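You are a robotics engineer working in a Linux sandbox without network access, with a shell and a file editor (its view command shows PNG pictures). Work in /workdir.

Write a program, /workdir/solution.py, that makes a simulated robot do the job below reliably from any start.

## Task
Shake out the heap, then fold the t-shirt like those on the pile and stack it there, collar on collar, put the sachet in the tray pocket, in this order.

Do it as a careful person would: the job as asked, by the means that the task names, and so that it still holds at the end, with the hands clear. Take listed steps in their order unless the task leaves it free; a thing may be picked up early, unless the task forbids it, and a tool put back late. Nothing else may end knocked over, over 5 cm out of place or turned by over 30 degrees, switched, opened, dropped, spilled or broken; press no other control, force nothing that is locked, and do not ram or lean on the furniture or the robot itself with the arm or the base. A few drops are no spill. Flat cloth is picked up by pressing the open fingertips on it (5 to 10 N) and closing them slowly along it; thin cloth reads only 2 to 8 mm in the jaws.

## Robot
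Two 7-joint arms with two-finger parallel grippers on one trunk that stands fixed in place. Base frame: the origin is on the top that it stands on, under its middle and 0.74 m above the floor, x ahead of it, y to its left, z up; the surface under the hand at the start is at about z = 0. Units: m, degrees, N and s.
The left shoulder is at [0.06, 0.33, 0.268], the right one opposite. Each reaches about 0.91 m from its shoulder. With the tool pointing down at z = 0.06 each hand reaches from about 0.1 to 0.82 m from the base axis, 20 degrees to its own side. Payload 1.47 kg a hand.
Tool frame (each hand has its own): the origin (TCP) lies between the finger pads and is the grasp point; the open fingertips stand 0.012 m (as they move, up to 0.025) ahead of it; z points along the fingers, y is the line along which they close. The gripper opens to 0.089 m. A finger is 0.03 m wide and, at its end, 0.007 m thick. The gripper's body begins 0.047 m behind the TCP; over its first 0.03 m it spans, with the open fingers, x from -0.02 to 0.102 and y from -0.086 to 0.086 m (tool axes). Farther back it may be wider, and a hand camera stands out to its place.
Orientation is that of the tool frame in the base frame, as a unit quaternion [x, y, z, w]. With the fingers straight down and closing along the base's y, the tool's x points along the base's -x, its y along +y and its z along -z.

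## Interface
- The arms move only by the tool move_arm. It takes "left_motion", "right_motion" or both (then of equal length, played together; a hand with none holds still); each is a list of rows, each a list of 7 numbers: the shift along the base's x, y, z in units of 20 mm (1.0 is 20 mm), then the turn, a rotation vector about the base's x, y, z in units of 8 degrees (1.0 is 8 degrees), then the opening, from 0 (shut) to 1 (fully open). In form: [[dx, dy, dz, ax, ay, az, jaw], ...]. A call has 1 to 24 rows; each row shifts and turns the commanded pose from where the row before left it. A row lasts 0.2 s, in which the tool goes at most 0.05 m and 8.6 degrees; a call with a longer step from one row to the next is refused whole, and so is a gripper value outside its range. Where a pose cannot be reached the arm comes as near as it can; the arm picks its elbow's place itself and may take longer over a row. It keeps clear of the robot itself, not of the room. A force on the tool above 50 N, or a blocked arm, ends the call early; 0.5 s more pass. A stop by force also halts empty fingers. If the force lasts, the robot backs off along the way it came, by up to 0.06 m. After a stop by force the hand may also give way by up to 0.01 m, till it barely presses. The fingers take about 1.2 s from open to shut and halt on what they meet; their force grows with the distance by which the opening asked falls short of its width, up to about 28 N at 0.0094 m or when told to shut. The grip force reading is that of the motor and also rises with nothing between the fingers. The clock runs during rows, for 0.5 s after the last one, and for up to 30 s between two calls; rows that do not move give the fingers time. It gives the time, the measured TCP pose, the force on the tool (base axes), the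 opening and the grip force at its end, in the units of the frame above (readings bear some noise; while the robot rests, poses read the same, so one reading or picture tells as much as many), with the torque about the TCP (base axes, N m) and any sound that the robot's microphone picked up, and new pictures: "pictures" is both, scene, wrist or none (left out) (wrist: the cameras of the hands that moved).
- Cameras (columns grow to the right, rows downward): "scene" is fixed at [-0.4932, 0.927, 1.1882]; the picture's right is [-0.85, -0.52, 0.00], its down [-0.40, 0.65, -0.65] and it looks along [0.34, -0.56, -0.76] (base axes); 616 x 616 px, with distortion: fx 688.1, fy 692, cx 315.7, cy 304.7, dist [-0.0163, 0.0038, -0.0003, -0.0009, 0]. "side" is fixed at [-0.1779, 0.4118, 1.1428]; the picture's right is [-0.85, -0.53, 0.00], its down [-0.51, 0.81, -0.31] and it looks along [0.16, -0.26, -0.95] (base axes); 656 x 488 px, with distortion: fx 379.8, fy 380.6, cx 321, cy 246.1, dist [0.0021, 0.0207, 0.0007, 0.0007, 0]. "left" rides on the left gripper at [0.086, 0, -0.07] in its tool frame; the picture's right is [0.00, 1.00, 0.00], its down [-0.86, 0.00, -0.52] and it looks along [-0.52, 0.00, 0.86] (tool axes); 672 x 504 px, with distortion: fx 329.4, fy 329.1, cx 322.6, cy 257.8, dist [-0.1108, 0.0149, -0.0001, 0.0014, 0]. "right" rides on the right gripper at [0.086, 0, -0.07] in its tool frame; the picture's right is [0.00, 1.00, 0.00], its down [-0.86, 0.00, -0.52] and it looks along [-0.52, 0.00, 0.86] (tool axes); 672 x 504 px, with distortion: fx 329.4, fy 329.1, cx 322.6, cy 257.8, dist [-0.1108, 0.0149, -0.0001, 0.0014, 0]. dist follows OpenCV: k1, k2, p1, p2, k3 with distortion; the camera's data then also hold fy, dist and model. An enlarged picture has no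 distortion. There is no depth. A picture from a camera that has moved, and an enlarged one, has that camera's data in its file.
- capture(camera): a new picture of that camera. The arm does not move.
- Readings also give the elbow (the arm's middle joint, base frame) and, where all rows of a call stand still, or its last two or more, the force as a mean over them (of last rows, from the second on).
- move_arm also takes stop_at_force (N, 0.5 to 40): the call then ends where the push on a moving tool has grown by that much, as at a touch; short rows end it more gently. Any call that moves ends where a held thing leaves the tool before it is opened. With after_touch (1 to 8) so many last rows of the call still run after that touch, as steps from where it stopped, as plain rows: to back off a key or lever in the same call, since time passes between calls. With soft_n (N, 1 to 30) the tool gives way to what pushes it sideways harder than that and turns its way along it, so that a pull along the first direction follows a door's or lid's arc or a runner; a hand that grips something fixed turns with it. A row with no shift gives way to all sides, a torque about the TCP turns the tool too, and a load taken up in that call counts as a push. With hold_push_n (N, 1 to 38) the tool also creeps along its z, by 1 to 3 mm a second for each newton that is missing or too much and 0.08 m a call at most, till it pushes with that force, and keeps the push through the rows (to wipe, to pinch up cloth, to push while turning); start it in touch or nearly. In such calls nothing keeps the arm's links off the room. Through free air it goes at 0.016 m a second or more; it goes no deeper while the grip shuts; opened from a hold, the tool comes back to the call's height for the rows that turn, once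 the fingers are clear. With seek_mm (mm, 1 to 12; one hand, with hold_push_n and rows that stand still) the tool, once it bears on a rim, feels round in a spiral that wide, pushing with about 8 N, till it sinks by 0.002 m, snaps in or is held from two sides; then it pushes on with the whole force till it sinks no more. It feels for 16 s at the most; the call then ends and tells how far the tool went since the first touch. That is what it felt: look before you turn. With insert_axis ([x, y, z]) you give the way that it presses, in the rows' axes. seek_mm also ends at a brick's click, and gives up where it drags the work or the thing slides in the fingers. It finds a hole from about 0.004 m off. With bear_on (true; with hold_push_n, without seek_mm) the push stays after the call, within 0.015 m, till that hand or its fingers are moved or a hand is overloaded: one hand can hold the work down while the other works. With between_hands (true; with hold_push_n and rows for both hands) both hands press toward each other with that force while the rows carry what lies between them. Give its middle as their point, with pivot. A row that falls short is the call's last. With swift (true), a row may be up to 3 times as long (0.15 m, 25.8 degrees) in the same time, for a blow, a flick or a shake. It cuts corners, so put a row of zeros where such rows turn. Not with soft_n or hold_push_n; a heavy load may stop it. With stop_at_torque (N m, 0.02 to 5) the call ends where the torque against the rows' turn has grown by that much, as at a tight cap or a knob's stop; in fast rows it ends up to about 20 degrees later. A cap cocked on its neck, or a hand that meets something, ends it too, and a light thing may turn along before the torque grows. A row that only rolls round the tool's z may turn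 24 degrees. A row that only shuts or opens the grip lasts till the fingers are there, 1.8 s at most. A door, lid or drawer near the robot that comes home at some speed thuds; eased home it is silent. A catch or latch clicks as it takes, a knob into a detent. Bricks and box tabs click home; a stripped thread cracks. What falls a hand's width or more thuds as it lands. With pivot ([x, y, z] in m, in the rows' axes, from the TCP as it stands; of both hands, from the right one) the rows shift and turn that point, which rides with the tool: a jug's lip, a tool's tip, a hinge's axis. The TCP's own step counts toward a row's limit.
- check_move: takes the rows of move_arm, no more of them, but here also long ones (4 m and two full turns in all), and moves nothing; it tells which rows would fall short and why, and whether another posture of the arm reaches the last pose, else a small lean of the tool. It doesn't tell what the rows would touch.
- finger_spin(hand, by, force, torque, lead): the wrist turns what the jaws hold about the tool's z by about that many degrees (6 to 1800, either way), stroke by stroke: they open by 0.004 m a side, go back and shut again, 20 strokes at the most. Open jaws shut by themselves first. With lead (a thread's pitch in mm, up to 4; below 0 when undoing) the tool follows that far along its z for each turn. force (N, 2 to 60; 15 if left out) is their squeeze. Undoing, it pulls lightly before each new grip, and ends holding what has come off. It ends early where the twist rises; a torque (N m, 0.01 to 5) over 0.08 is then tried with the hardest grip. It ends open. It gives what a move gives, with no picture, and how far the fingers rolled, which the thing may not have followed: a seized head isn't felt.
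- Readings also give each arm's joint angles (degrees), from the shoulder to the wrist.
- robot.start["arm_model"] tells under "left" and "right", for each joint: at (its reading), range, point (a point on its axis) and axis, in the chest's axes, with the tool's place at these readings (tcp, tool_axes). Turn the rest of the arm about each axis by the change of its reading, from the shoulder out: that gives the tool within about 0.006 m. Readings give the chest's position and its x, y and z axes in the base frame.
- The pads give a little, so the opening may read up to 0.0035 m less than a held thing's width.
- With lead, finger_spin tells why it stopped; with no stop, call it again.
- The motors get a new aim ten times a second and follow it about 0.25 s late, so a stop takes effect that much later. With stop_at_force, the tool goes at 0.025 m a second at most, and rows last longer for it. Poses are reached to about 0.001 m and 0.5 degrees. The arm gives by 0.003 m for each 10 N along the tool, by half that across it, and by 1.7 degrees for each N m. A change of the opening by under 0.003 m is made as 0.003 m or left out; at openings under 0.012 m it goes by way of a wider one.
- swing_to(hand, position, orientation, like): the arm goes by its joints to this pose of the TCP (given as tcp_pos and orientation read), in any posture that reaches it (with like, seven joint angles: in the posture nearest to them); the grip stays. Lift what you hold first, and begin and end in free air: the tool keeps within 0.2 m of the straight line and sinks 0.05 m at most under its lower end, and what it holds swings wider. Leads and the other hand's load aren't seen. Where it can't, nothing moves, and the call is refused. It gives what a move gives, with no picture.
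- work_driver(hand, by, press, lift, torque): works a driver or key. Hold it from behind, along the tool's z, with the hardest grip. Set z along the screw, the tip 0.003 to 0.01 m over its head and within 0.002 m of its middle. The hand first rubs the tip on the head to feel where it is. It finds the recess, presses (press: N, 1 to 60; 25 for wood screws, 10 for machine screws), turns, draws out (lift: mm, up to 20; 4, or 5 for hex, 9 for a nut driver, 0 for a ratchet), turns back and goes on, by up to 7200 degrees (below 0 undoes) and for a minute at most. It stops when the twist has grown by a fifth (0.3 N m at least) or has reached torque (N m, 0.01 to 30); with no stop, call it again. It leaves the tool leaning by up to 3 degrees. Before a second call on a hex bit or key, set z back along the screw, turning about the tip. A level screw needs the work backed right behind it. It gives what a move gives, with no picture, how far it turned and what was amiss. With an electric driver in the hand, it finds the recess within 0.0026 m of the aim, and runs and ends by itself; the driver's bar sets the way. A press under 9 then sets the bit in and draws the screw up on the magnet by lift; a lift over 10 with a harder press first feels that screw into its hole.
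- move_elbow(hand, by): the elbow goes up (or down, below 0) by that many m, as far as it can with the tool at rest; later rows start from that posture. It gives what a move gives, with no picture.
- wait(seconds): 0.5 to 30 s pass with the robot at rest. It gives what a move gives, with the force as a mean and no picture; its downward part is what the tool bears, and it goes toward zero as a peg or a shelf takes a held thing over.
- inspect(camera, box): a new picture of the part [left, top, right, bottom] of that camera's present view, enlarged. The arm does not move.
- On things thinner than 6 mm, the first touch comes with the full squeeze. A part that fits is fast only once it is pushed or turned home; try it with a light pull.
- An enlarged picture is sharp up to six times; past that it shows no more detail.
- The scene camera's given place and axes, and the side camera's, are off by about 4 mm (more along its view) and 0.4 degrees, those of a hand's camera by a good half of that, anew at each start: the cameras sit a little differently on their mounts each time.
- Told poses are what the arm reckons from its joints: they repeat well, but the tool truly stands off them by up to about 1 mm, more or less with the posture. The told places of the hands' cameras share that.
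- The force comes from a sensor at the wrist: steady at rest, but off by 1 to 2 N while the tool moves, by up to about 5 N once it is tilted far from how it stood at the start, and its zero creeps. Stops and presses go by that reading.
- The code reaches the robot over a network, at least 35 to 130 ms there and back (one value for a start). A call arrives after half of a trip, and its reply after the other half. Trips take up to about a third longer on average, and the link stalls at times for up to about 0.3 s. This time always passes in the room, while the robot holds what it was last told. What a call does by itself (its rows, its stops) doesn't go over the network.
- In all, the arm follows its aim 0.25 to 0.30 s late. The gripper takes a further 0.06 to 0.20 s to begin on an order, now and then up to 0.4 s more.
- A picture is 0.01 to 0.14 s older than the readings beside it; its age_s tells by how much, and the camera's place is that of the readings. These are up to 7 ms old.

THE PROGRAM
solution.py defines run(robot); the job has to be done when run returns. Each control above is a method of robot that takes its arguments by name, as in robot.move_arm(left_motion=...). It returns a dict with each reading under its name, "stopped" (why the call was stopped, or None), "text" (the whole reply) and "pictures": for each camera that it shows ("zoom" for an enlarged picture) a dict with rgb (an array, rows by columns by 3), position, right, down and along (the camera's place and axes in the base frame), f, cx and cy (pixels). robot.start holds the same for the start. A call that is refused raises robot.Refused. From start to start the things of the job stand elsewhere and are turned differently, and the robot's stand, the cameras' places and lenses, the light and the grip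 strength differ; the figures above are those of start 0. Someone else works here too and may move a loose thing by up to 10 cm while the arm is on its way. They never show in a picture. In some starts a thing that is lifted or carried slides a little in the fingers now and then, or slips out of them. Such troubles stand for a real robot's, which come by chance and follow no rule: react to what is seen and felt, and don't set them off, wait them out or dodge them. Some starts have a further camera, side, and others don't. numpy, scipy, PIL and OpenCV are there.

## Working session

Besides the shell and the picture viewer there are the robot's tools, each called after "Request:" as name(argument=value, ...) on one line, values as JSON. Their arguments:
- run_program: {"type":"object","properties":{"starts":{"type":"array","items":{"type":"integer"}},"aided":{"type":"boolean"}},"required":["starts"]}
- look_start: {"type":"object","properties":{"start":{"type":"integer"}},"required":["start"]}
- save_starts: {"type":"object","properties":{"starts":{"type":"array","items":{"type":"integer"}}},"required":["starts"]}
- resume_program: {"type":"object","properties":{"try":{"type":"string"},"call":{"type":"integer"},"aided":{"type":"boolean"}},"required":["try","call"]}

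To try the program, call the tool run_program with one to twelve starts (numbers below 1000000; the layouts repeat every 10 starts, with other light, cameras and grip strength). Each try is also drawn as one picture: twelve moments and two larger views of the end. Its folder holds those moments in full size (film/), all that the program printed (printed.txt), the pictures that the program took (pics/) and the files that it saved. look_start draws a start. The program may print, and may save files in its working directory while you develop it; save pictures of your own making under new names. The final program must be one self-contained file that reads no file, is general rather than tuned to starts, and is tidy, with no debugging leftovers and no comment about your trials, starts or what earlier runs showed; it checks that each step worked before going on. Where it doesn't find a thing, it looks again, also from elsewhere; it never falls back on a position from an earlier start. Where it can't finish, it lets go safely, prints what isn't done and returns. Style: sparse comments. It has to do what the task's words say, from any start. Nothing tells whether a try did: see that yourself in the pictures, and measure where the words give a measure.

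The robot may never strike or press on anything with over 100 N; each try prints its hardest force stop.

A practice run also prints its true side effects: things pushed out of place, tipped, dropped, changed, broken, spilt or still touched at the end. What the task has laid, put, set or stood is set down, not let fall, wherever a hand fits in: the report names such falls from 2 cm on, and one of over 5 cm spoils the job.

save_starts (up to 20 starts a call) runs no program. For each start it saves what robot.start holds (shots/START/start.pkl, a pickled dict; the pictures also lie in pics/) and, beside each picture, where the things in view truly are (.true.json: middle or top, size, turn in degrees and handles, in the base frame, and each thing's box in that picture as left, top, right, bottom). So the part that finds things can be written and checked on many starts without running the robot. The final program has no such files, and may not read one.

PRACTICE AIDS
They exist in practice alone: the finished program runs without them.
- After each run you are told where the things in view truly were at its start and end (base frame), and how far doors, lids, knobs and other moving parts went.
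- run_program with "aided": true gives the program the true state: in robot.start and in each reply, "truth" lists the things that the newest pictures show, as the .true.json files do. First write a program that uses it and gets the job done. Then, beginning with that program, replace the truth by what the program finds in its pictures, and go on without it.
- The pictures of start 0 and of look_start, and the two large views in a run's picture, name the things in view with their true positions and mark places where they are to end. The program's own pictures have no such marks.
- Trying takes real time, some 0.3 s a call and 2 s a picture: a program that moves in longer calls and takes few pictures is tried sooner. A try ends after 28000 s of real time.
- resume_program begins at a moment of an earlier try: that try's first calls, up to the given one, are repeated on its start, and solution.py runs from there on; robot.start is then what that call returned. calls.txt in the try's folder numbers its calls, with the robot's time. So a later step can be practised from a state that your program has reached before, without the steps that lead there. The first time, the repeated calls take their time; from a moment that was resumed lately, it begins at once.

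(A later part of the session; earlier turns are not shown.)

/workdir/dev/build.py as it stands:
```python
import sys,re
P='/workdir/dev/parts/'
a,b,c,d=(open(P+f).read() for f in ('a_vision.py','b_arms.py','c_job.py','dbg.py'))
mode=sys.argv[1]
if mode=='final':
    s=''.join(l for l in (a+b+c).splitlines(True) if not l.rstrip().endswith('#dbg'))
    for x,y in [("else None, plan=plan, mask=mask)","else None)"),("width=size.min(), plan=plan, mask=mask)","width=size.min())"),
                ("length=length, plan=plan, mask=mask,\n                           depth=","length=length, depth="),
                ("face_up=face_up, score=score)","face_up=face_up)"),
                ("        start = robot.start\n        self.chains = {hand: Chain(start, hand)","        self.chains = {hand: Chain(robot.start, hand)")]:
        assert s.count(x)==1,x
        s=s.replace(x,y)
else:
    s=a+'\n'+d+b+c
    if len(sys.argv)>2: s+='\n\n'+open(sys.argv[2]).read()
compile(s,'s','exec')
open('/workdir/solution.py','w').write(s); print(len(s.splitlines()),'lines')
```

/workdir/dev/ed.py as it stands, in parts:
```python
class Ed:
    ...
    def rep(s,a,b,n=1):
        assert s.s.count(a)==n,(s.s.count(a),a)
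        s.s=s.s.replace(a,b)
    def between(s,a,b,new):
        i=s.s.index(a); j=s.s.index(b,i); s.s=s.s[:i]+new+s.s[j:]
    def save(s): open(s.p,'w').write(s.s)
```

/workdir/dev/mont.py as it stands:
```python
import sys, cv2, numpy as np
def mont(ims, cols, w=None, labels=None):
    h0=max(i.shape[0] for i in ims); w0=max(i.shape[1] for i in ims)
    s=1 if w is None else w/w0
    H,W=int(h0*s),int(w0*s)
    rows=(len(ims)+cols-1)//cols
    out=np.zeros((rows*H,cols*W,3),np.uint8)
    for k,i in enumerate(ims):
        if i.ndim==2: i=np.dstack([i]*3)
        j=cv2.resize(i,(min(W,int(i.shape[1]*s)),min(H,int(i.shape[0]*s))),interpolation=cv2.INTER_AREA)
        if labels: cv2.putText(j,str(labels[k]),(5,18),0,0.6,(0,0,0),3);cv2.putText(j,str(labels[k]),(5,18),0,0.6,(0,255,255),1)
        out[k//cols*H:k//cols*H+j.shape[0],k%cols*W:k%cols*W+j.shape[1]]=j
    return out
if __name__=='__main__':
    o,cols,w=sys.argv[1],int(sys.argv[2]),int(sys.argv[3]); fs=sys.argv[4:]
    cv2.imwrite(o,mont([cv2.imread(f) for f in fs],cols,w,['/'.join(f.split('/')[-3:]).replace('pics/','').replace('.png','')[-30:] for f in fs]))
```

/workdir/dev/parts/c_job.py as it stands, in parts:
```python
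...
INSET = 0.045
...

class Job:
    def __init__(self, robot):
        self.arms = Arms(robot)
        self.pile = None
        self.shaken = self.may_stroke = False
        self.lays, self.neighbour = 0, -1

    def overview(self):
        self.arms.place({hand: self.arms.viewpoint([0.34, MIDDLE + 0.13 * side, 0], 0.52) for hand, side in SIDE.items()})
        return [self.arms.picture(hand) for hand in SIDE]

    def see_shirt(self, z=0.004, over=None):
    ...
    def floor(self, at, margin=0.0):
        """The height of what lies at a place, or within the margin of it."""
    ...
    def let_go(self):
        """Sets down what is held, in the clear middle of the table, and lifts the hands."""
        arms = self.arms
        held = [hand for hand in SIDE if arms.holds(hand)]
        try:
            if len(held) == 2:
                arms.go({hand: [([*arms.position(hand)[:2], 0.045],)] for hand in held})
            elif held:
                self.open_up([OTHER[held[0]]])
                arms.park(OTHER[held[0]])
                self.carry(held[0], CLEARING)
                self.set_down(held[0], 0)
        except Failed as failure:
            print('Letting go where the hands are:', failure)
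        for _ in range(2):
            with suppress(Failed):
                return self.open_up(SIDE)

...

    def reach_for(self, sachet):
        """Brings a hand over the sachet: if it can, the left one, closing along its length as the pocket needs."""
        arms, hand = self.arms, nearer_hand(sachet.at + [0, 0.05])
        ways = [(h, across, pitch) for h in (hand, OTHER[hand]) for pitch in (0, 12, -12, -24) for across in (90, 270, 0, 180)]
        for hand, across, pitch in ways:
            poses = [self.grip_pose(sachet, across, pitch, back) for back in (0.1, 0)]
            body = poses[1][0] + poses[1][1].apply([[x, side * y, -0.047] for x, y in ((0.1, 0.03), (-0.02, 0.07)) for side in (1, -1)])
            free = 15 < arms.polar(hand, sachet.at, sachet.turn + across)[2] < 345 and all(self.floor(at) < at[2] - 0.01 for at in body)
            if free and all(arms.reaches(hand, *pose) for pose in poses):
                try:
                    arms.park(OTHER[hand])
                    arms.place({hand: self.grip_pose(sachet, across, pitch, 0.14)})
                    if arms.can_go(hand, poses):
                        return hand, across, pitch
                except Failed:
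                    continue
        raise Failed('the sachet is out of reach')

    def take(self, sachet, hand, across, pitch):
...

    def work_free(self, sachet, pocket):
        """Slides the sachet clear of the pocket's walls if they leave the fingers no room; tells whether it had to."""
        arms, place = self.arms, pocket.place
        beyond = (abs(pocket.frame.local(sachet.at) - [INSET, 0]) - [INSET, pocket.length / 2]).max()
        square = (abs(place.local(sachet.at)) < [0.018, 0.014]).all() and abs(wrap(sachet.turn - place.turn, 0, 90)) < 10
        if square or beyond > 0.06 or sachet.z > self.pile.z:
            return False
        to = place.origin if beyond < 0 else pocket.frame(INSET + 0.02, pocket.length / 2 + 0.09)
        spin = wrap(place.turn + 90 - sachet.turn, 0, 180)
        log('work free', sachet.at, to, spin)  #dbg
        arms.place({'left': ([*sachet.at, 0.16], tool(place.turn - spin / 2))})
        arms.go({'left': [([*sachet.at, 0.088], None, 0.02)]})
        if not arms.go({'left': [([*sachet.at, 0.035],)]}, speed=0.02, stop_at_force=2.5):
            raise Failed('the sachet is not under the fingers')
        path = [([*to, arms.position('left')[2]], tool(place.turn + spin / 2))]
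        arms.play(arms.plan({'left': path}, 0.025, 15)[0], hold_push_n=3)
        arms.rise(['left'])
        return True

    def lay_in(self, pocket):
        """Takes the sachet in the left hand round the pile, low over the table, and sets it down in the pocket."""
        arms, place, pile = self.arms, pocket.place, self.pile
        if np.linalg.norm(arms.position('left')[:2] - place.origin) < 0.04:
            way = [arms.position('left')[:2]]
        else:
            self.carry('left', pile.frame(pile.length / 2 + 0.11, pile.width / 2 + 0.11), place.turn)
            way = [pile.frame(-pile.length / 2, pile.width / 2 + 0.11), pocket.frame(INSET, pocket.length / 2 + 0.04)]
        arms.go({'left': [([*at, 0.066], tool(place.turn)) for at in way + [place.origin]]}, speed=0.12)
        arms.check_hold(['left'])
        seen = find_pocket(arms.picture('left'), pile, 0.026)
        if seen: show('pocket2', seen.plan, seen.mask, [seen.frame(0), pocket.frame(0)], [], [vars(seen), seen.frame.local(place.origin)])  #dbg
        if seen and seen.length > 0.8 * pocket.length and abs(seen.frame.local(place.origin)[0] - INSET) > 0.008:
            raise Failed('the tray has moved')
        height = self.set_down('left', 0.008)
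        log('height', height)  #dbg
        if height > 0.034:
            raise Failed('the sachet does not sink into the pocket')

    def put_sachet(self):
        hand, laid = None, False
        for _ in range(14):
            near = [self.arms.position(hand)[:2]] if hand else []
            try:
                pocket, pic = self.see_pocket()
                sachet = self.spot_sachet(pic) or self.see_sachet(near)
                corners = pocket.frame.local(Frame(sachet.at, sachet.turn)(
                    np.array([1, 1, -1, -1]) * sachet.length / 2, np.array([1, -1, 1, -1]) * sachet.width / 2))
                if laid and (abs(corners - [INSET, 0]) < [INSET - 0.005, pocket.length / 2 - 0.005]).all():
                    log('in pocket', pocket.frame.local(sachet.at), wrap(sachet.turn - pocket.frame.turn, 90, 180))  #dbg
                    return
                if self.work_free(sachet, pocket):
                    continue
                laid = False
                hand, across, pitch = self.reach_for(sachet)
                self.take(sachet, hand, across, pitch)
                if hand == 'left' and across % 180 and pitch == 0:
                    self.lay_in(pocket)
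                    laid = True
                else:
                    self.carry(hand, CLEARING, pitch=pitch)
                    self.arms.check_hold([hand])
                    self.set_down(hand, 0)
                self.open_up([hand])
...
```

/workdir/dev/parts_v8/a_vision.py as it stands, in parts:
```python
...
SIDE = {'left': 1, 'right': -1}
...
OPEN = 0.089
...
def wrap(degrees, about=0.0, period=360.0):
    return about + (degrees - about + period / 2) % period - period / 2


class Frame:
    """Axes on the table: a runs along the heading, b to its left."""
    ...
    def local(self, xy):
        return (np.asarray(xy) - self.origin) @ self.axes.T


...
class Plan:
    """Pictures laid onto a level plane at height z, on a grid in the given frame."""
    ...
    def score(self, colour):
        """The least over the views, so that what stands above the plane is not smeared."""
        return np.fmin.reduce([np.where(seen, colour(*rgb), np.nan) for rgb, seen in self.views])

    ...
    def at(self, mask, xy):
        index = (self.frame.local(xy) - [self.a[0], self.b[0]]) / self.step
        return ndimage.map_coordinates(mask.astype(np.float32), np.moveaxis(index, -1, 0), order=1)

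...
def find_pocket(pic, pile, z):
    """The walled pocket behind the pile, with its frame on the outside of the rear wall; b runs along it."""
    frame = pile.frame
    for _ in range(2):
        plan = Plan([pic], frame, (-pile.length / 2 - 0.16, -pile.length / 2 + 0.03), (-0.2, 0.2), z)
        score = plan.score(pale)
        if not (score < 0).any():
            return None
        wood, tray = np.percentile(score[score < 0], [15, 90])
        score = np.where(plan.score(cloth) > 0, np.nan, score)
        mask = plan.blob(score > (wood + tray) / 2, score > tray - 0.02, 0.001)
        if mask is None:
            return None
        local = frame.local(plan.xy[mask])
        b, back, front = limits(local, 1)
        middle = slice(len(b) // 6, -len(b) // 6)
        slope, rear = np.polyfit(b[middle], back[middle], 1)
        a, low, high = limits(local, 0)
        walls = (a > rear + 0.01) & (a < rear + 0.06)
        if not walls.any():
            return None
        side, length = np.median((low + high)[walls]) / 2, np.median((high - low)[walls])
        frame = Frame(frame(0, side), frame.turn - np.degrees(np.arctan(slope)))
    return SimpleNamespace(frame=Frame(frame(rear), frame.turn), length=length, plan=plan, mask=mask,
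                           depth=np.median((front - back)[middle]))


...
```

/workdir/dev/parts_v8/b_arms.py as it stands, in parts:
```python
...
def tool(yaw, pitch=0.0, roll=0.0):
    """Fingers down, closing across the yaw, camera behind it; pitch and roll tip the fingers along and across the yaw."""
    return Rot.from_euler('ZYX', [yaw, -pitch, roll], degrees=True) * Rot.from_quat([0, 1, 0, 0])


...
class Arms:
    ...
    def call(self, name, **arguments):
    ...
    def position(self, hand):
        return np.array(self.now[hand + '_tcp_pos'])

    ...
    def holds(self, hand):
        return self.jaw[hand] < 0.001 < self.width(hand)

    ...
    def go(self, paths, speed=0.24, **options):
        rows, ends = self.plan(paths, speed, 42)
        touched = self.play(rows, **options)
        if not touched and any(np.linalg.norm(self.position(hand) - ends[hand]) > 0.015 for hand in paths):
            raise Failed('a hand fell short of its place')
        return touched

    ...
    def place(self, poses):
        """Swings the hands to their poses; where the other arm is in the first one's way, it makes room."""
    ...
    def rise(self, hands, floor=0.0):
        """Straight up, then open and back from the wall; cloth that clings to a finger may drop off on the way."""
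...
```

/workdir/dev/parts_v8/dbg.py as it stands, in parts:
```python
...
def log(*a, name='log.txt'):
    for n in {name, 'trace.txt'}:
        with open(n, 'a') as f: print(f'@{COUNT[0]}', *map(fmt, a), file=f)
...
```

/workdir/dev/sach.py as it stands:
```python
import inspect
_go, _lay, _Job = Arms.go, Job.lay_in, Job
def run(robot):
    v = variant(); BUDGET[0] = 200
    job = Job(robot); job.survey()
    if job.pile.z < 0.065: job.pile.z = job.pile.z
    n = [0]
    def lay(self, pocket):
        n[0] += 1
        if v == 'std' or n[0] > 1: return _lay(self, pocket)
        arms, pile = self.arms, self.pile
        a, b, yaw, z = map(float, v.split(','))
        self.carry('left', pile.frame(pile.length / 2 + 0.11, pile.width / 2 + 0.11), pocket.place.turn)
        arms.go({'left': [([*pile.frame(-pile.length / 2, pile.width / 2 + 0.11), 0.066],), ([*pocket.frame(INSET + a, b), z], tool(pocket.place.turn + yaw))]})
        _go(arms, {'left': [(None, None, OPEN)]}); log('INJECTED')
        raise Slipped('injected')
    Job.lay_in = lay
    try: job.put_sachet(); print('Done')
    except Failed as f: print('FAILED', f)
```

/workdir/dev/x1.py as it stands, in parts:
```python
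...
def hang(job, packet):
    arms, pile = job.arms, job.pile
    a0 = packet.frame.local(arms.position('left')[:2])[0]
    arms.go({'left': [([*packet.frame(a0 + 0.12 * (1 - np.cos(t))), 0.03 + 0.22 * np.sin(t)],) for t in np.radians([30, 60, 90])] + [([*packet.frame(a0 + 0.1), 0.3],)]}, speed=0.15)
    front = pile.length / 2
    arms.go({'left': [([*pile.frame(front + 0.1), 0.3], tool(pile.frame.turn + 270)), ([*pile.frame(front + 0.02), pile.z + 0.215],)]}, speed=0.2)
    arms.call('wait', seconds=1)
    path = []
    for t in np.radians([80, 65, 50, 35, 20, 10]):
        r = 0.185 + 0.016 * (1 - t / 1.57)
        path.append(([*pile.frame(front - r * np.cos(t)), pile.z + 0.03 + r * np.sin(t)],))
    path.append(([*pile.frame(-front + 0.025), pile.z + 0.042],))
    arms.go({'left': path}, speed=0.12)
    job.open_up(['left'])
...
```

```bash
cd /workdir; for s in 31 39 32 33 36 37 38; do echo == $s; grep -E "work free|INJ|FAILED|height|pocket2|grip|take|d[0-9]+ sachet" runs/044_start$s/log.txt | awk 'NR>6' | cut -c1-150 | head -14; done
```

```text
== 31
@45 d06 pocket2 [{frame: F([-0.062  0.547] 4.8), length: 0.215, depth: 0.019}, [0.044 0.031]]
@47 height 0.019
@51 d08 sachet {at: [-0.02   0.581], turn: 94.086, z: 0.020, length: 0.068, width: 0.044}
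== 39
@45 d06 pocket2 [{frame: F([-0.057  0.553] 9.1), length: 0.222, depth: 0.019}, [0.044 0.023]]
@47 height 0.021
@51 d08 sachet {at: [-0.018  0.584], turn: 98.259, z: 0.020, length: 0.069, width: 0.044}
== 32
@45 INJECTED
@45 FAILED injected
@49 d07 sachet {at: [0.012 0.687], turn: 90.000, z: 0.020, length: 0.068, width: 0.046}
@49 work free [0.012 0.687] [0.007 0.586] -2.229
@56 d09 sachet {at: [0.014 0.644], turn: 86.186, z: 0.020, length: 0.068, width: 0.044}
@56 work free [0.014 0.644] [0.007 0.587] 1.567
@63 d11 sachet {at: [0.011 0.629], turn: 85.314, z: 0.020, length: 0.068, width: 0.044}
@63 work free [0.011 0.629] [0.006 0.586] 2.499
@70 d13 sachet {at: [0.008 0.613], turn: 83.234, z: 0.020, length: 0.068, width: 0.044}
@70 work free [0.008 0.613] [0.006 0.587] 4.728
@77 d15 sachet {at: [0.006 0.596], turn: 85.389, z: 0.020, length: 0.068, width: 0.044}
@79 take left 90 0
@86 grip 0.069
@88 d16 pocket2 [{frame: F([-0.032  0.489] 43.1), length: 0.018, depth: 0.026}, [0.094 0.045]]
== 33
@45 INJECTED
@45 FAILED injected
@49 d07 sachet {at: [-0.037  0.694], turn: 99.462, z: 0.012, length: 0.049, width: 0.046}
@49 work free [-0.037  0.694] [-0.022  0.586] -1.488
@56 d09 sachet {at: [-0.047  0.719], turn: 96.520, z: 0.012, length: 0.070, width: 0.045}
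@56 work free [-0.047  0.719] [-0.03   0.756] 2.874
@63 d11 sachet {at: [-0.043  0.728], turn: 98.393, z: 0.012, length: 0.070, width: 0.045}
@65 take left 90 0
@72 grip 0.070
@76 d12 pocket2 [{frame: F([-0.059  0.546] 10.5), length: 0.225, depth: 0.020}, [0.043 0.025]]
@78 height 0.019
@82 d14 sachet {at: [-0.021  0.578], turn: 99.752, z: 0.020, length: 0.069, width: 0.045}
== 36
@45 INJECTED
@45 FAILED injected
@49 d07 sachet {at: [0.039 0.735], turn: 84.193, z: 0.012, length: 0.066, width: 0.044}
@49 work free [0.039 0.735] [0.02  0.605] 0.058
@57 d09 sachet {at: [0.039 0.732], turn: 81.607, z: 0.012, length: 0.069, width: 0.044}
@59 take left 90 0
@66 grip 0.070
@71 d10 pocket2 [{frame: F([-0.017  0.491] 7.2), length: 0.144, depth: 0.015}, [0.039 0.069]]
@73 height 0.020
@77 d12 sachet {at: [0.01  0.559], turn: 98.616, z: 0.020, length: 0.068, width: 0.044}
== 37
@45 INJECTED
@45 FAILED injected
@49 d07 sachet {at: [-0.002  0.68 ], turn: 90.000, z: 0.020, length: 0.072, width: 0.046}
@49 work free [-0.002  0.68 ] [-0.007  0.585] -2.876
@56 d09 sachet {at: [0.    0.658], turn: 82.405, z: 0.020, length: 0.069, width: 0.044}
@56 work free [0.    0.658] [-0.007  0.589] 4.702
@63 d11 sachet {at: [-0.003  0.641], turn: 81.995, z: 0.020, length: 0.069, width: 0.044}
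@63 work free [-0.003  0.641] [-0.007  0.589] 5.298
@70 d13 sachet {at: [-0.006  0.625], turn: 83.418, z: 0.020, length: 0.069, width: 0.044}
@70 work free [-0.006  0.625] [-0.007  0.589] 3.972
@77 d15 sachet {at: [-0.007  0.604], turn: 86.248, z: 0.020, length: 0.069, width: 0.044}
@77 work free [-0.007  0.604] [-0.007  0.59 ] 0.926
@84 d17 sachet {at: [-0.007  0.594], turn: 86.186, z: 0.020, length: 0.069, width: 0.044}
@86 take left 90 0
== 38
@46 INJECTED
@46 FAILED injected
@50 d07 sachet {at: [0.028 0.642], turn: 84.472, z: 0.020, length: 0.070, width: 0.044}
@50 work free [0.028 0.642] [0.023 0.594] 2.793
@57 d09 sachet {at: [0.027 0.629], turn: 81.254, z: 0.020, length: 0.068, width: 0.043}
@57 work free [0.027 0.629] [0.023 0.593] 5.982
@64 d11 sachet {at: [0.024 0.611], turn: 85.389, z: 0.020, length: 0.068, width: 0.044}
@64 work free [0.024 0.611] [0.023 0.594] 1.931
@71 d13 sachet {at: [0.023 0.6  ], turn: 88.182, z: 0.020, length: 0.067, width: 0.043}
@73 take left 90 0
@80 grip 0.070
@82 d14 pocket2 [{frame: F([-0.055  0.636] 2.0), length: 0.173, depth: 0.048}, [ 0.076 -0.045]]
@84 height 0.036
@84 FAILED the sachet does not sink into the pocket
```

```bash
cd /workdir; for r in "35 76 86" "38 78 86" "41 49 70" "34 49 60"; do set -- $r; echo == $1; awk -v a=$2 -v b=$3 '/^@/{n=substr($1,2)+0} n>=a&&n<=b' runs/044_start$1/trace.txt | sed -E 's/ real=[0-9.]+//; s/the force on the tool //; s/; the commanded.*//' | grep -v -E 'capture|check_move|^     r' | paste -sd' ' | sed 's/ @/\n@/g' | tr -s ' ' | cut -c1-190 ; done; A=runs/044_start; python dev/mont.py view/a.jpg 4 420 $(ls ${A}38/pics/*left.png | sed -n '14,17p') $(ls ${A}35/pics/*left.png | sed -n '13,16p') $(ls ${A}30/pics/*left.png | sed -n '10,11p') $(ls ${A}33/pics/*left.png | sed -n '10,10p') $(ls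 ${A}34/pics/*left.png | sed -n '10,10p')
```

```text
== 35
@76 hover {at: [0.009 0.564], turn: 103.134, z: 0.020, length: 0.068, width: 0.046}
@77 move_arm t=127.2 l [0.0094, 0.5637, 0.0598] w=0.0888 g=0.1 F=[0.3, -0.9, 0.0] q=[-98, -27, -6, 174, -5, 33, -86]
@78 move_arm t=129.3 l [0.0083, 0.5648, 0.0281] w=0.0888 g=0.1 F=[0.3, -0.3, -0.1] q=[-98, -17, -7, 175, -5, 22, -86]
@79 move_arm t=131.3 l [0.0083, 0.5647, 0.0282] w=0.0696 g=26.9 F=[0.2, -0.3, 0.4] q=[-98, -17, -7, 175, -5, 22, -86]
@79 grip 0.070
@80 move_arm t=134.5 STOP=stopped in row 14 (left hand): passed its limit at 59 N (the readings are from after the l [0.0104, 0.5791, 0.0575] w=0.0796 g=25.6 F=[-0.8, -0.4, -3.7] q=[-80, -25
@80 FAILED stopped in row 14 (left hand): passed its limit at 59 N (the readings are from after the stop)
@81 move_arm t=135.4
@82 move_arm t=136.4
@83 move_arm t=141.9 l [0.4538, 0.3798, 0.0534] w=0.08 g=25.4 F=[0.4, -0.1, -3.7] q=[-17, 5, 9, 144, -1, 30, -169]
@84 move_arm t=144.9 l [0.4202, 0.0312, 0.0533] w=0.08 g=25.5 F=[-0.3, -0.1, -3.9] q=[8, 19, 32, 129, -16, 36, -158]
@85 move_arm t=146.0 l [0.4203, 0.0307, 0.0519] w=0.0796 g=25.4 F=[-0.8, -0.5, -4.1] q=[8, 19, 32, 128, -17, 36, -158]
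@86 move_arm t=147.7 STOP=stopped in row 5 (left hand): changed by as much as was asked l [0.4203, 0.0308, 0.0452] w=0.0696 g=27.3 F=[-0.2, -0.2, -3.2] q=[8, 20, 31, 129, -18, 35, -157]
== 38
@78 move_arm t=127.9 l [0.0283, 0.5941, 0.0604] w=0.0888 g=0.1 F=[0.0, 0.1, 0.1] q=[-93, -21, -5, 170, -3, 31, -95]
@79 move_arm t=130.0 l [0.0282, 0.5929, 0.0273] w=0.0888 g=0.1 F=[-0.1, 0.0, 0.1] q=[-92, -12, -6, 170, -3, 21, -96]
@80 move_arm t=131.9 l [0.0282, 0.5929, 0.0276] w=0.0697 g=27.1 F=[0.0, 0.0, 0.5] q=[-92, -12, -6, 170, -3, 21, -96]
@80 grip 0.070
@81 move_arm t=137.2 l [0.0231, 0.5943, 0.0646] w=0.0697 g=27.2 F=[0.0, -0.2, -0.1] q=[-122, -24, 28, 169, 20, 34, 65]
@82 d14 pocket2 [{frame: F([-0.055 0.636] 2.0), length: 0.173, depth: 0.048}, [ 0.076 -0.045]]
@83 move_arm t=138.1 l [0.0228, 0.594, 0.0605] w=0.0697 g=27.4 F=[0.0, 0.0, 0.1] q=[-122, -22, 29, 169, 20, 32, 65]
@84 move_arm t=140.5 STOP=stopped in row 9 (left hand): changed by as much as was asked l [0.0225, 0.5948, 0.0444] w=0.0697 g=26.9 F=[-0.1, -0.4, 0.9] q=[-122, -18, 30, 170, 20, 27, 66]
@84 height 0.036
@84 FAILED the sachet does not sink into the pocket
@85 move_arm t=141.3
@86 move_arm t=142.4
== 41
@49 d06 pocket {frame: F([-0.063 0.526] 5.0), length: 0.247, depth: 0.099}
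@49 d07 sachet {at: [-0.027 0.52 ], turn: 61.477, z: 0.020, length: 0.068, width: 0.037}
@49 work free [-0.027 0.52 ] [-0.023 0.579] 33.544
@50 swing_to t=84.7 l [-0.0273, 0.5202, 0.1598] w=0.0888 g=0.2 F=[-0.1, 0.1, -0.1] q=[-113, -55, -1, 170, -1, 65, 55]
@51 move_arm t=85.9 l [-0.0258, 0.5205, 0.0878] w=0.0336 g=1.3 F=[-0.2, 0.4, 0.1] q=[-113, -45, -2, 178, -2, 47, 55]
@52 move_arm t=88.2 STOP=stopped in row 9 (left hand): changed by as much as was asked l [-0.0261, 0.5206, 0.0627] w=0.0195 g=0.1 F=[-0.6, 0.1, 1.1] q=[-113, -38, -2, 180, -2, 38, 55]
@53 move_arm t=91.3 l [-0.0227, 0.5794, 0.0562] w=0.0195 g=0.0 F=[0.2, 0.0, 0.2] q=[-115, -20, 8, 170, 6, 30, 90]
@54 move_arm t=92.7 l [-0.0225, 0.5791, 0.1598] w=0.0795 g=0.1 F=[0.0, 0.2, 0.0] q=[-114, -39, 6, 162, 4, 57, 90]
@55 swing_to t=94.6 l [0.0278, 0.5523, 0.2555] w=0.0888 g=0.0 F=[0.0, 0.1, 0.2] q=[-69, -44, 0, 151, -27, 89, 123]
@56 d08 pocket {frame: F([-0.063 0.526] 4.9), length: 0.247, depth: 0.100}
@56 d09 sachet {at: [-0.025 0.524], turn: 57.095, z: 0.020, length: 0.068, width: 0.039}
@56 work free [-0.025 0.524] [-0.022 0.58 ] 37.777
@57 swing_to t=97.0 l [-0.0249, 0.5238, 0.1597] w=0.0888 g=0.1 F=[0.1, 0.2, 0.1] q=[-112, -54, -1, 169, -1, 65, 53]
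@58 move_arm t=98.1 l [-0.025, 0.5237, 0.0878] w=0.0312 g=1.2 F=[0.2, 0.2, 0.1] q=[-112, -44, -2, 178, -2, 46, 54]
@59 move_arm t=100.5 STOP=stopped in row 9 (left hand): changed by as much as was asked l [-0.0251, 0.5239, 0.0615] w=0.02 g=0.0 F=[-0.4, 0.2, 1.3] q=[-112, -37, -2, 180, -2, 37, 54]
@60 move_arm t=103.8 l [-0.0218, 0.5801, 0.0541] w=0.02 g=0.1 F=[0.0, 0.3, 0.2] q=[-115, -20, 9, 170, 6, 29, 92]
@61 move_arm t=105.4 l [-0.0221, 0.5803, 0.1595] w=0.0781 g=0.1 F=[0.1, 0.3, 0.1] q=[-114, -39, 6, 162, 5, 57, 92]
@62 swing_to t=107.2 l [0.0277, 0.5528, 0.2555] w=0.0888 g=0.1 F=[0.1, 0.0, 0.1] q=[-69, -44, 0, 151, -27, 89, 123]
@63 d10 pocket {frame: F([-0.062 0.528] 4.7), length: 0.247, depth: 0.098}
@63 d11 sachet {at: [-0.019 0.532], turn: 54.689, z: 0.020, length: 0.068, width: 0.042}
@63 work free [-0.019 0.532] [-0.022 0.581] 40.022
@64 swing_to t=109.6 l [-0.0186, 0.5316, 0.1603] w=0.0888 g=0.1 F=[0.0, 0.2, 0.2] q=[-110, -53, -1, 169, -1, 64, 55]
@65 move_arm t=110.7 l [-0.0189, 0.533, 0.0877] w=0.0317 g=1.8 F=[0.3, 0.3, 0.1] q=[-110, -41, -2, 176, -2, 45, 55]
@66 move_arm t=113.2 STOP=stopped in row 10 (left hand): changed by as much as was asked l [-0.0182, 0.5319, 0.0592] w=0.0195 g=0.1 F=[0.0, 0.3, 0.5] q=[-110, -34, -2, 179, -2, 36, 55]
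@67 move_arm t=116.7 l [-0.0214, 0.5809, 0.0522] w=0.0195 g=0.1 F=[0.1, 0.3, 0.2] q=[-114, -19, 8, 170, 5, 29, 93]
@68 move_arm t=118.1 l [-0.0212, 0.5805, 0.1596] w=0.0736 g=0.1 F=[0.2, 0.3, 0.3] q=[-113, -39, 5, 162, 4, 57, 93]
@69 swing_to t=119.9 l [0.0279, 0.5525, 0.2552] w=0.0888 g=0.1 F=[0.0, 0.1, 0.1] q=[-69, -44, 0, 151, -27, 89, 123]
@70 d12 pocket {frame: F([-0.062 0.528] 4.6), length: 0.247, depth: 0.099}
@70 d13 sachet {at: [-0.018 0.536], turn: 60.852, z: 0.020, length: 0.067, width: 0.044}
@70 work free [-0.018 0.536] [-0.021 0.581] 33.753
== 34
@49 d06 pocket {frame: F([-0.064 0.569] 2.8), length: 0.249, depth: 0.101}
@49 d07 sachet {at: [-0.025 0.656], turn: -36.870, z: 0.020, length: 0.070, width: 0.045}
@49 work free [-0.025 0.656] [-0.019 0.581] -50.336
@50 swing_to t=83.5 l [-0.025, 0.6563, 0.1603] w=0.0889 g=0.1 F=[-0.3, 0.0, 0.4] q=[-102, -21, -2, 149, -1, 52, 104]
@51 move_arm t=85.0 l [-0.0252, 0.6564, 0.0881] w=0.0203 g=0.1 F=[0.0, 0.3, 0.1] q=[-102, -11, -3, 155, -1, 36, 104]
@52 move_arm t=87.2 STOP=stopped in row 8 (left hand): changed by as much as was asked l [-0.0254, 0.6572, 0.0633] w=0.0203 g=0.1 F=[-0.1, 0.4, 0.7] q=[-101, -6, -4, 156, 0, 31, 104]
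@53 move_arm t=91.2 l [-0.0186, 0.5793, 0.0531] w=0.0203 g=0.1 F=[-0.1, 0.0, 0.3] q=[-98, -20, -12, 171, -9, 29, 56]
@54 move_arm t=92.6 l [-0.0187, 0.5805, 0.1603] w=0.0724 g=0.1 F=[0.5, 0.7, 0.5] q=[-97, -40, -10, 162, -8, 57, 57]
@55 swing_to t=94.6 l [0.0236, 0.5868, 0.2561] w=0.0889 g=0.1 F=[0.2, 0.1, -0.1] q=[-72, -38, 0, 148, -29, 84, 120]
@56 d08 pocket {frame: F([-0.063 0.569] 2.7), length: 0.250, depth: 0.100}
@56 d09 sachet {at: [-0.023 0.636], turn: 124.509, z: 0.020, length: 0.069, width: 0.044}
@56 work free [-0.023 0.636] [-0.019 0.581] -31.766
@57 swing_to t=96.3 l [-0.0232, 0.6355, 0.1604] w=0.0889 g=0.0 F=[-0.2, -0.1, 0.1] q=[-103, -25, -2, 153, -1, 53, 94]
@58 move_arm t=97.5 l [-0.0231, 0.6358, 0.0878] w=0.0199 g=0.0 F=[0.0, -0.1, 0.1] q=[-103, -15, -2, 158, -1, 36, 94]
@59 move_arm t=100.1 STOP=stopped in row 10 (left hand): changed by as much as was asked l [-0.0223, 0.6364, 0.0573] w=0.0199 g=1.2 F=[0.0, -0.1, 1.7] q=[-102, -9, -3, 160, -1, 29, 94]
@60 move_arm t=103.0 STOP=stopped in row 12 (left hand): passed its limit at 50 N (the readings are from after the l [-0.0194, 0.5875, 0.055] w=0.0199 g=0.5 F=[-0.4, 0.2, 2.3] q=[-100, -18, 
@60 FAILED stopped in row 12 (left hand): passed its limit at 50 N (the readings are from after the stop)
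```

View /workdir/view/a.jpg

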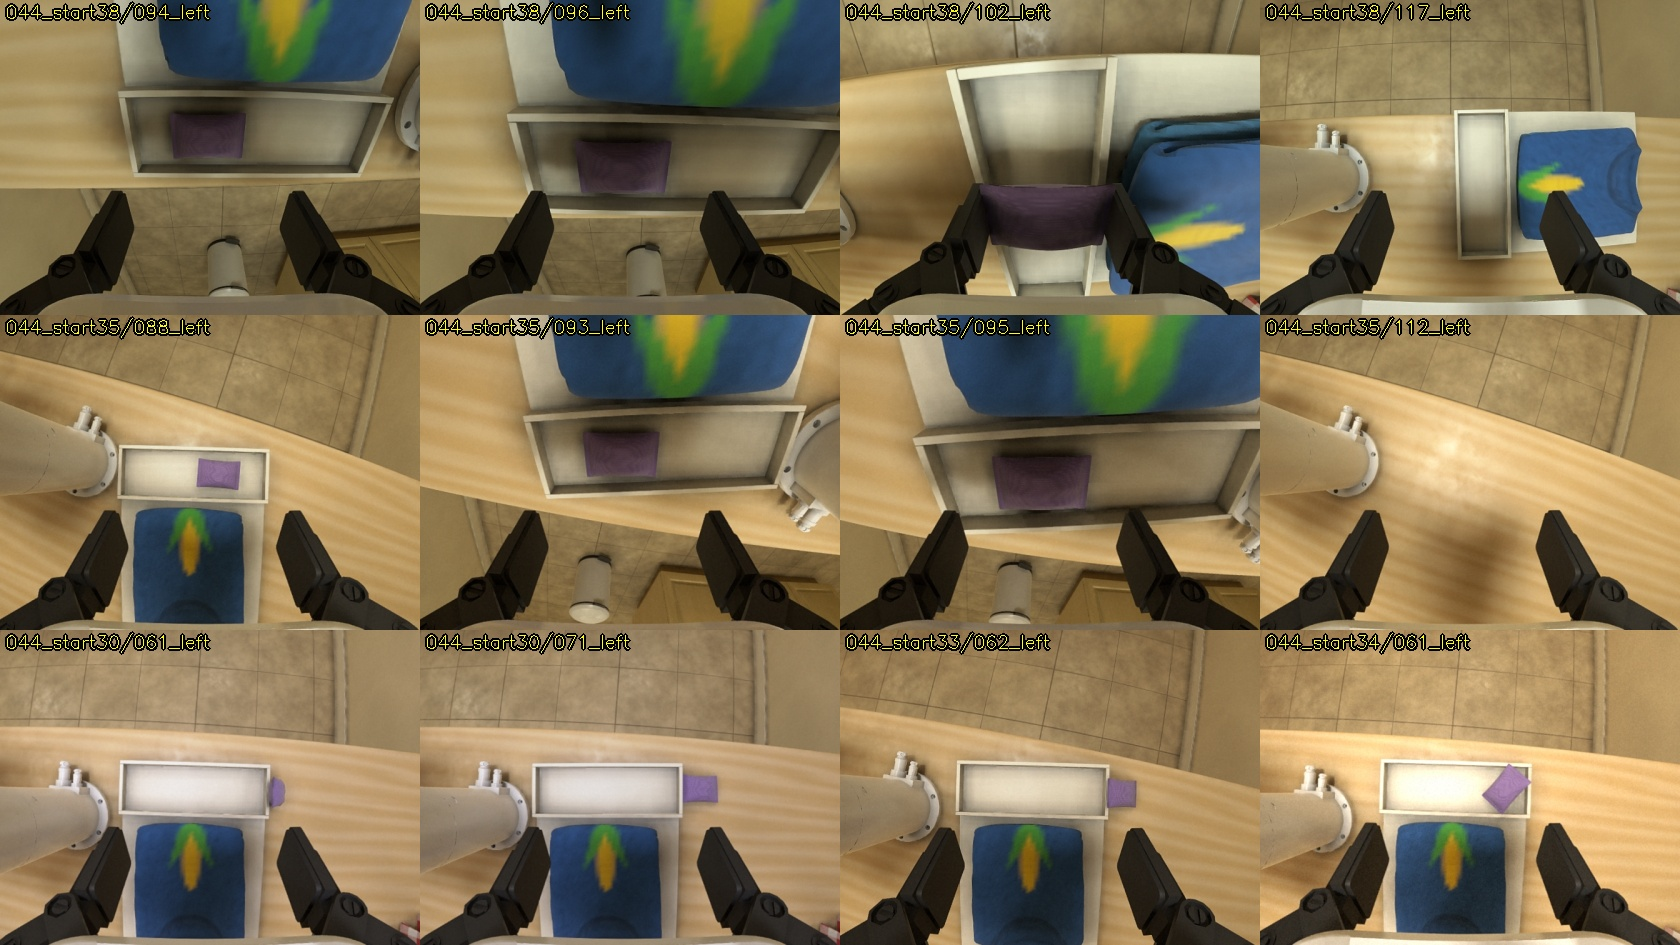

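```bash
cd /workdir; python - <<'E'
import sys; sys.path.insert(0,'dev')
from ed import Ed
e=Ed('a_vision.py')
e.rep("""    frame = pile.frame
    for _ in range(2):
        plan = Plan([pic], frame, (-pile.length / 2 - 0.16, -pile.length / 2 + 0.03), (-0.2, 0.2), z)
""","""    frame, half = pile.frame, pile.width / 2 + 0.06
    for _ in range(2):
        plan = Plan([pic], frame, (-pile.length / 2 - 0.16, -pile.length / 2 + 0.03), (-half, half), z)
""")
e.rep("score = np.where(plan.score(cloth) > 0, np.nan, score)","score = np.where((plan.score(cloth) > 0) | (plan.score(purple) > 0), np.nan, score)")
e.save()
e=Ed('c_job.py')
e.rep('''

class Job:
''','''

def beyond(pocket, at):
    """How far places lie outside the pocket's walls; below 0 within their outer faces."""
    return (abs(pocket.frame.local(at) - [INSET, 0]) - [INSET, pocket.length / 2]).max(-1)


def corners(at, turn, length, width):
    return Frame(at, turn)(np.array([1, 1, -1, -1]) * length / 2, np.array([1, -1, 1, -1]) * width / 2)


def finger_room(sachet, pocket):
    """The hand's turns from the sachet's axis at which both fingers come down on the sachet's side of the pocket's walls."""
    tips = {across: beyond(pocket, corners(sachet.at, sachet.turn + across, 0.03, OPEN + 0.014)) for across in (90, 270, 0, 180)}
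    if beyond(pocket, sachet.at) > 0:
        return [across for across in tips if tips[across].min() > 0.004]
    return [across for across in tips if tips[across].max() < -0.009]


class Job:
''')
e.rep("""        held = [hand for hand in SIDE if arms.holds(hand)]
        try:
""","""        try:
            arms.call('wait', seconds=1)
            held = [hand for hand in SIDE if arms.holds(hand)]
""")
e.rep("def reach_for(self, sachet):","def reach_for(self, sachet, turns):")
e.rep("for across in (90, 270, 0, 180)]\n        for hand","for across in turns]\n        for hand")
e.rep("all(self.floor(at) < at[2] - 0.01 for at in body)","all(self.floor(at) < sachet.z for at in body)")
e.between("    def work_free(self, sachet, pocket):","    def lay_in(",'''    def push_off_wall(self, sachet, pocket):
        """Brushes the fingertips along the pocket, just over its walls, so that a sachet that leans on them lies down."""
        arms, frame = self.arms, pocket.frame
        a, b = frame.local(sachet.at)
        a, way = min(a, INSET + 0.01), np.sign(b) * (1 if beyond(pocket, sachet.at) > 0.005 else -1)
        first, last = frame(a, b - 0.065 * way), frame(a, b + 0.02 * way)
        log('push off', a, b, way, beyond(pocket, sachet.at))  #dbg
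        arms.place({'left': ([*first, 0.16], tool(frame.turn))})
        arms.go({'left': [(None, None, 0.012)]})
        arms.go({'left': [([*first, 0.08],)]})
        arms.go({'left': [([*first, 0.055],), ([*last, 0.055],)]}, speed=0.025, stop_at_force=2.5)
        arms.rise(['left'])

''')
e.rep("""        if np.linalg.norm(arms.position('left')[:2] - place.origin) < 0.04:
""","""        if beyond(pocket, arms.position('left')[:2]) < 0:
""")
e.rep("for at in way + [place.origin]]}, speed=0.12)","for at in way + [place.origin]]}, speed=0.15)")
e.between("                corners = pocket.frame.local(Frame(","                self.take(sachet, hand","""                inside = beyond(pocket, corners(sachet.at, sachet.turn, sachet.length, sachet.width)).max() < -0.005
                turns = finger_room(sachet, pocket)
                log('turns', turns, inside, laid)  #dbg
                if inside and (laid or not turns):
                    log('in pocket', pocket.frame.local(sachet.at), wrap(sachet.turn - pocket.frame.turn, 90, 180))  #dbg
                    return
                if not turns:
                    self.push_off_wall(sachet, pocket)
                    continue
                # One that has slipped into the pocket is lifted and set down there, in one attempt.
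                laid = inside
                hand, across, pitch = self.reach_for(sachet, turns)
""")
e.rep("        for _ in range(14):\n","        for _ in range(12):\n")
e.save()
E
python - <<'E'
s=open('/workdir/dev/sach.py').read()
s=s.replace("    if job.pile.z < 0.065: job.pile.z = job.pile.z\n","")
open('/workdir/dev/sach.py','w').write(s)
E
python dev/build.py dev dev/sach.py; echo "0,0.04,0,0.066 0,0.06,0,0.066 0,0.08,0,0.066 0,0.095,0,0.066 0,0.105,0,0.066 0,0.115,0,0.066 0,0.125,0,0.066 0.003,0.14,0,0.066 0.005,0.16,0,0.066 0.03,0.185,0,0.066 0,0.08,50,0.13 0.15,0.2,0,0.066" > dev/queue.txt
```

```text
1323 lines
```

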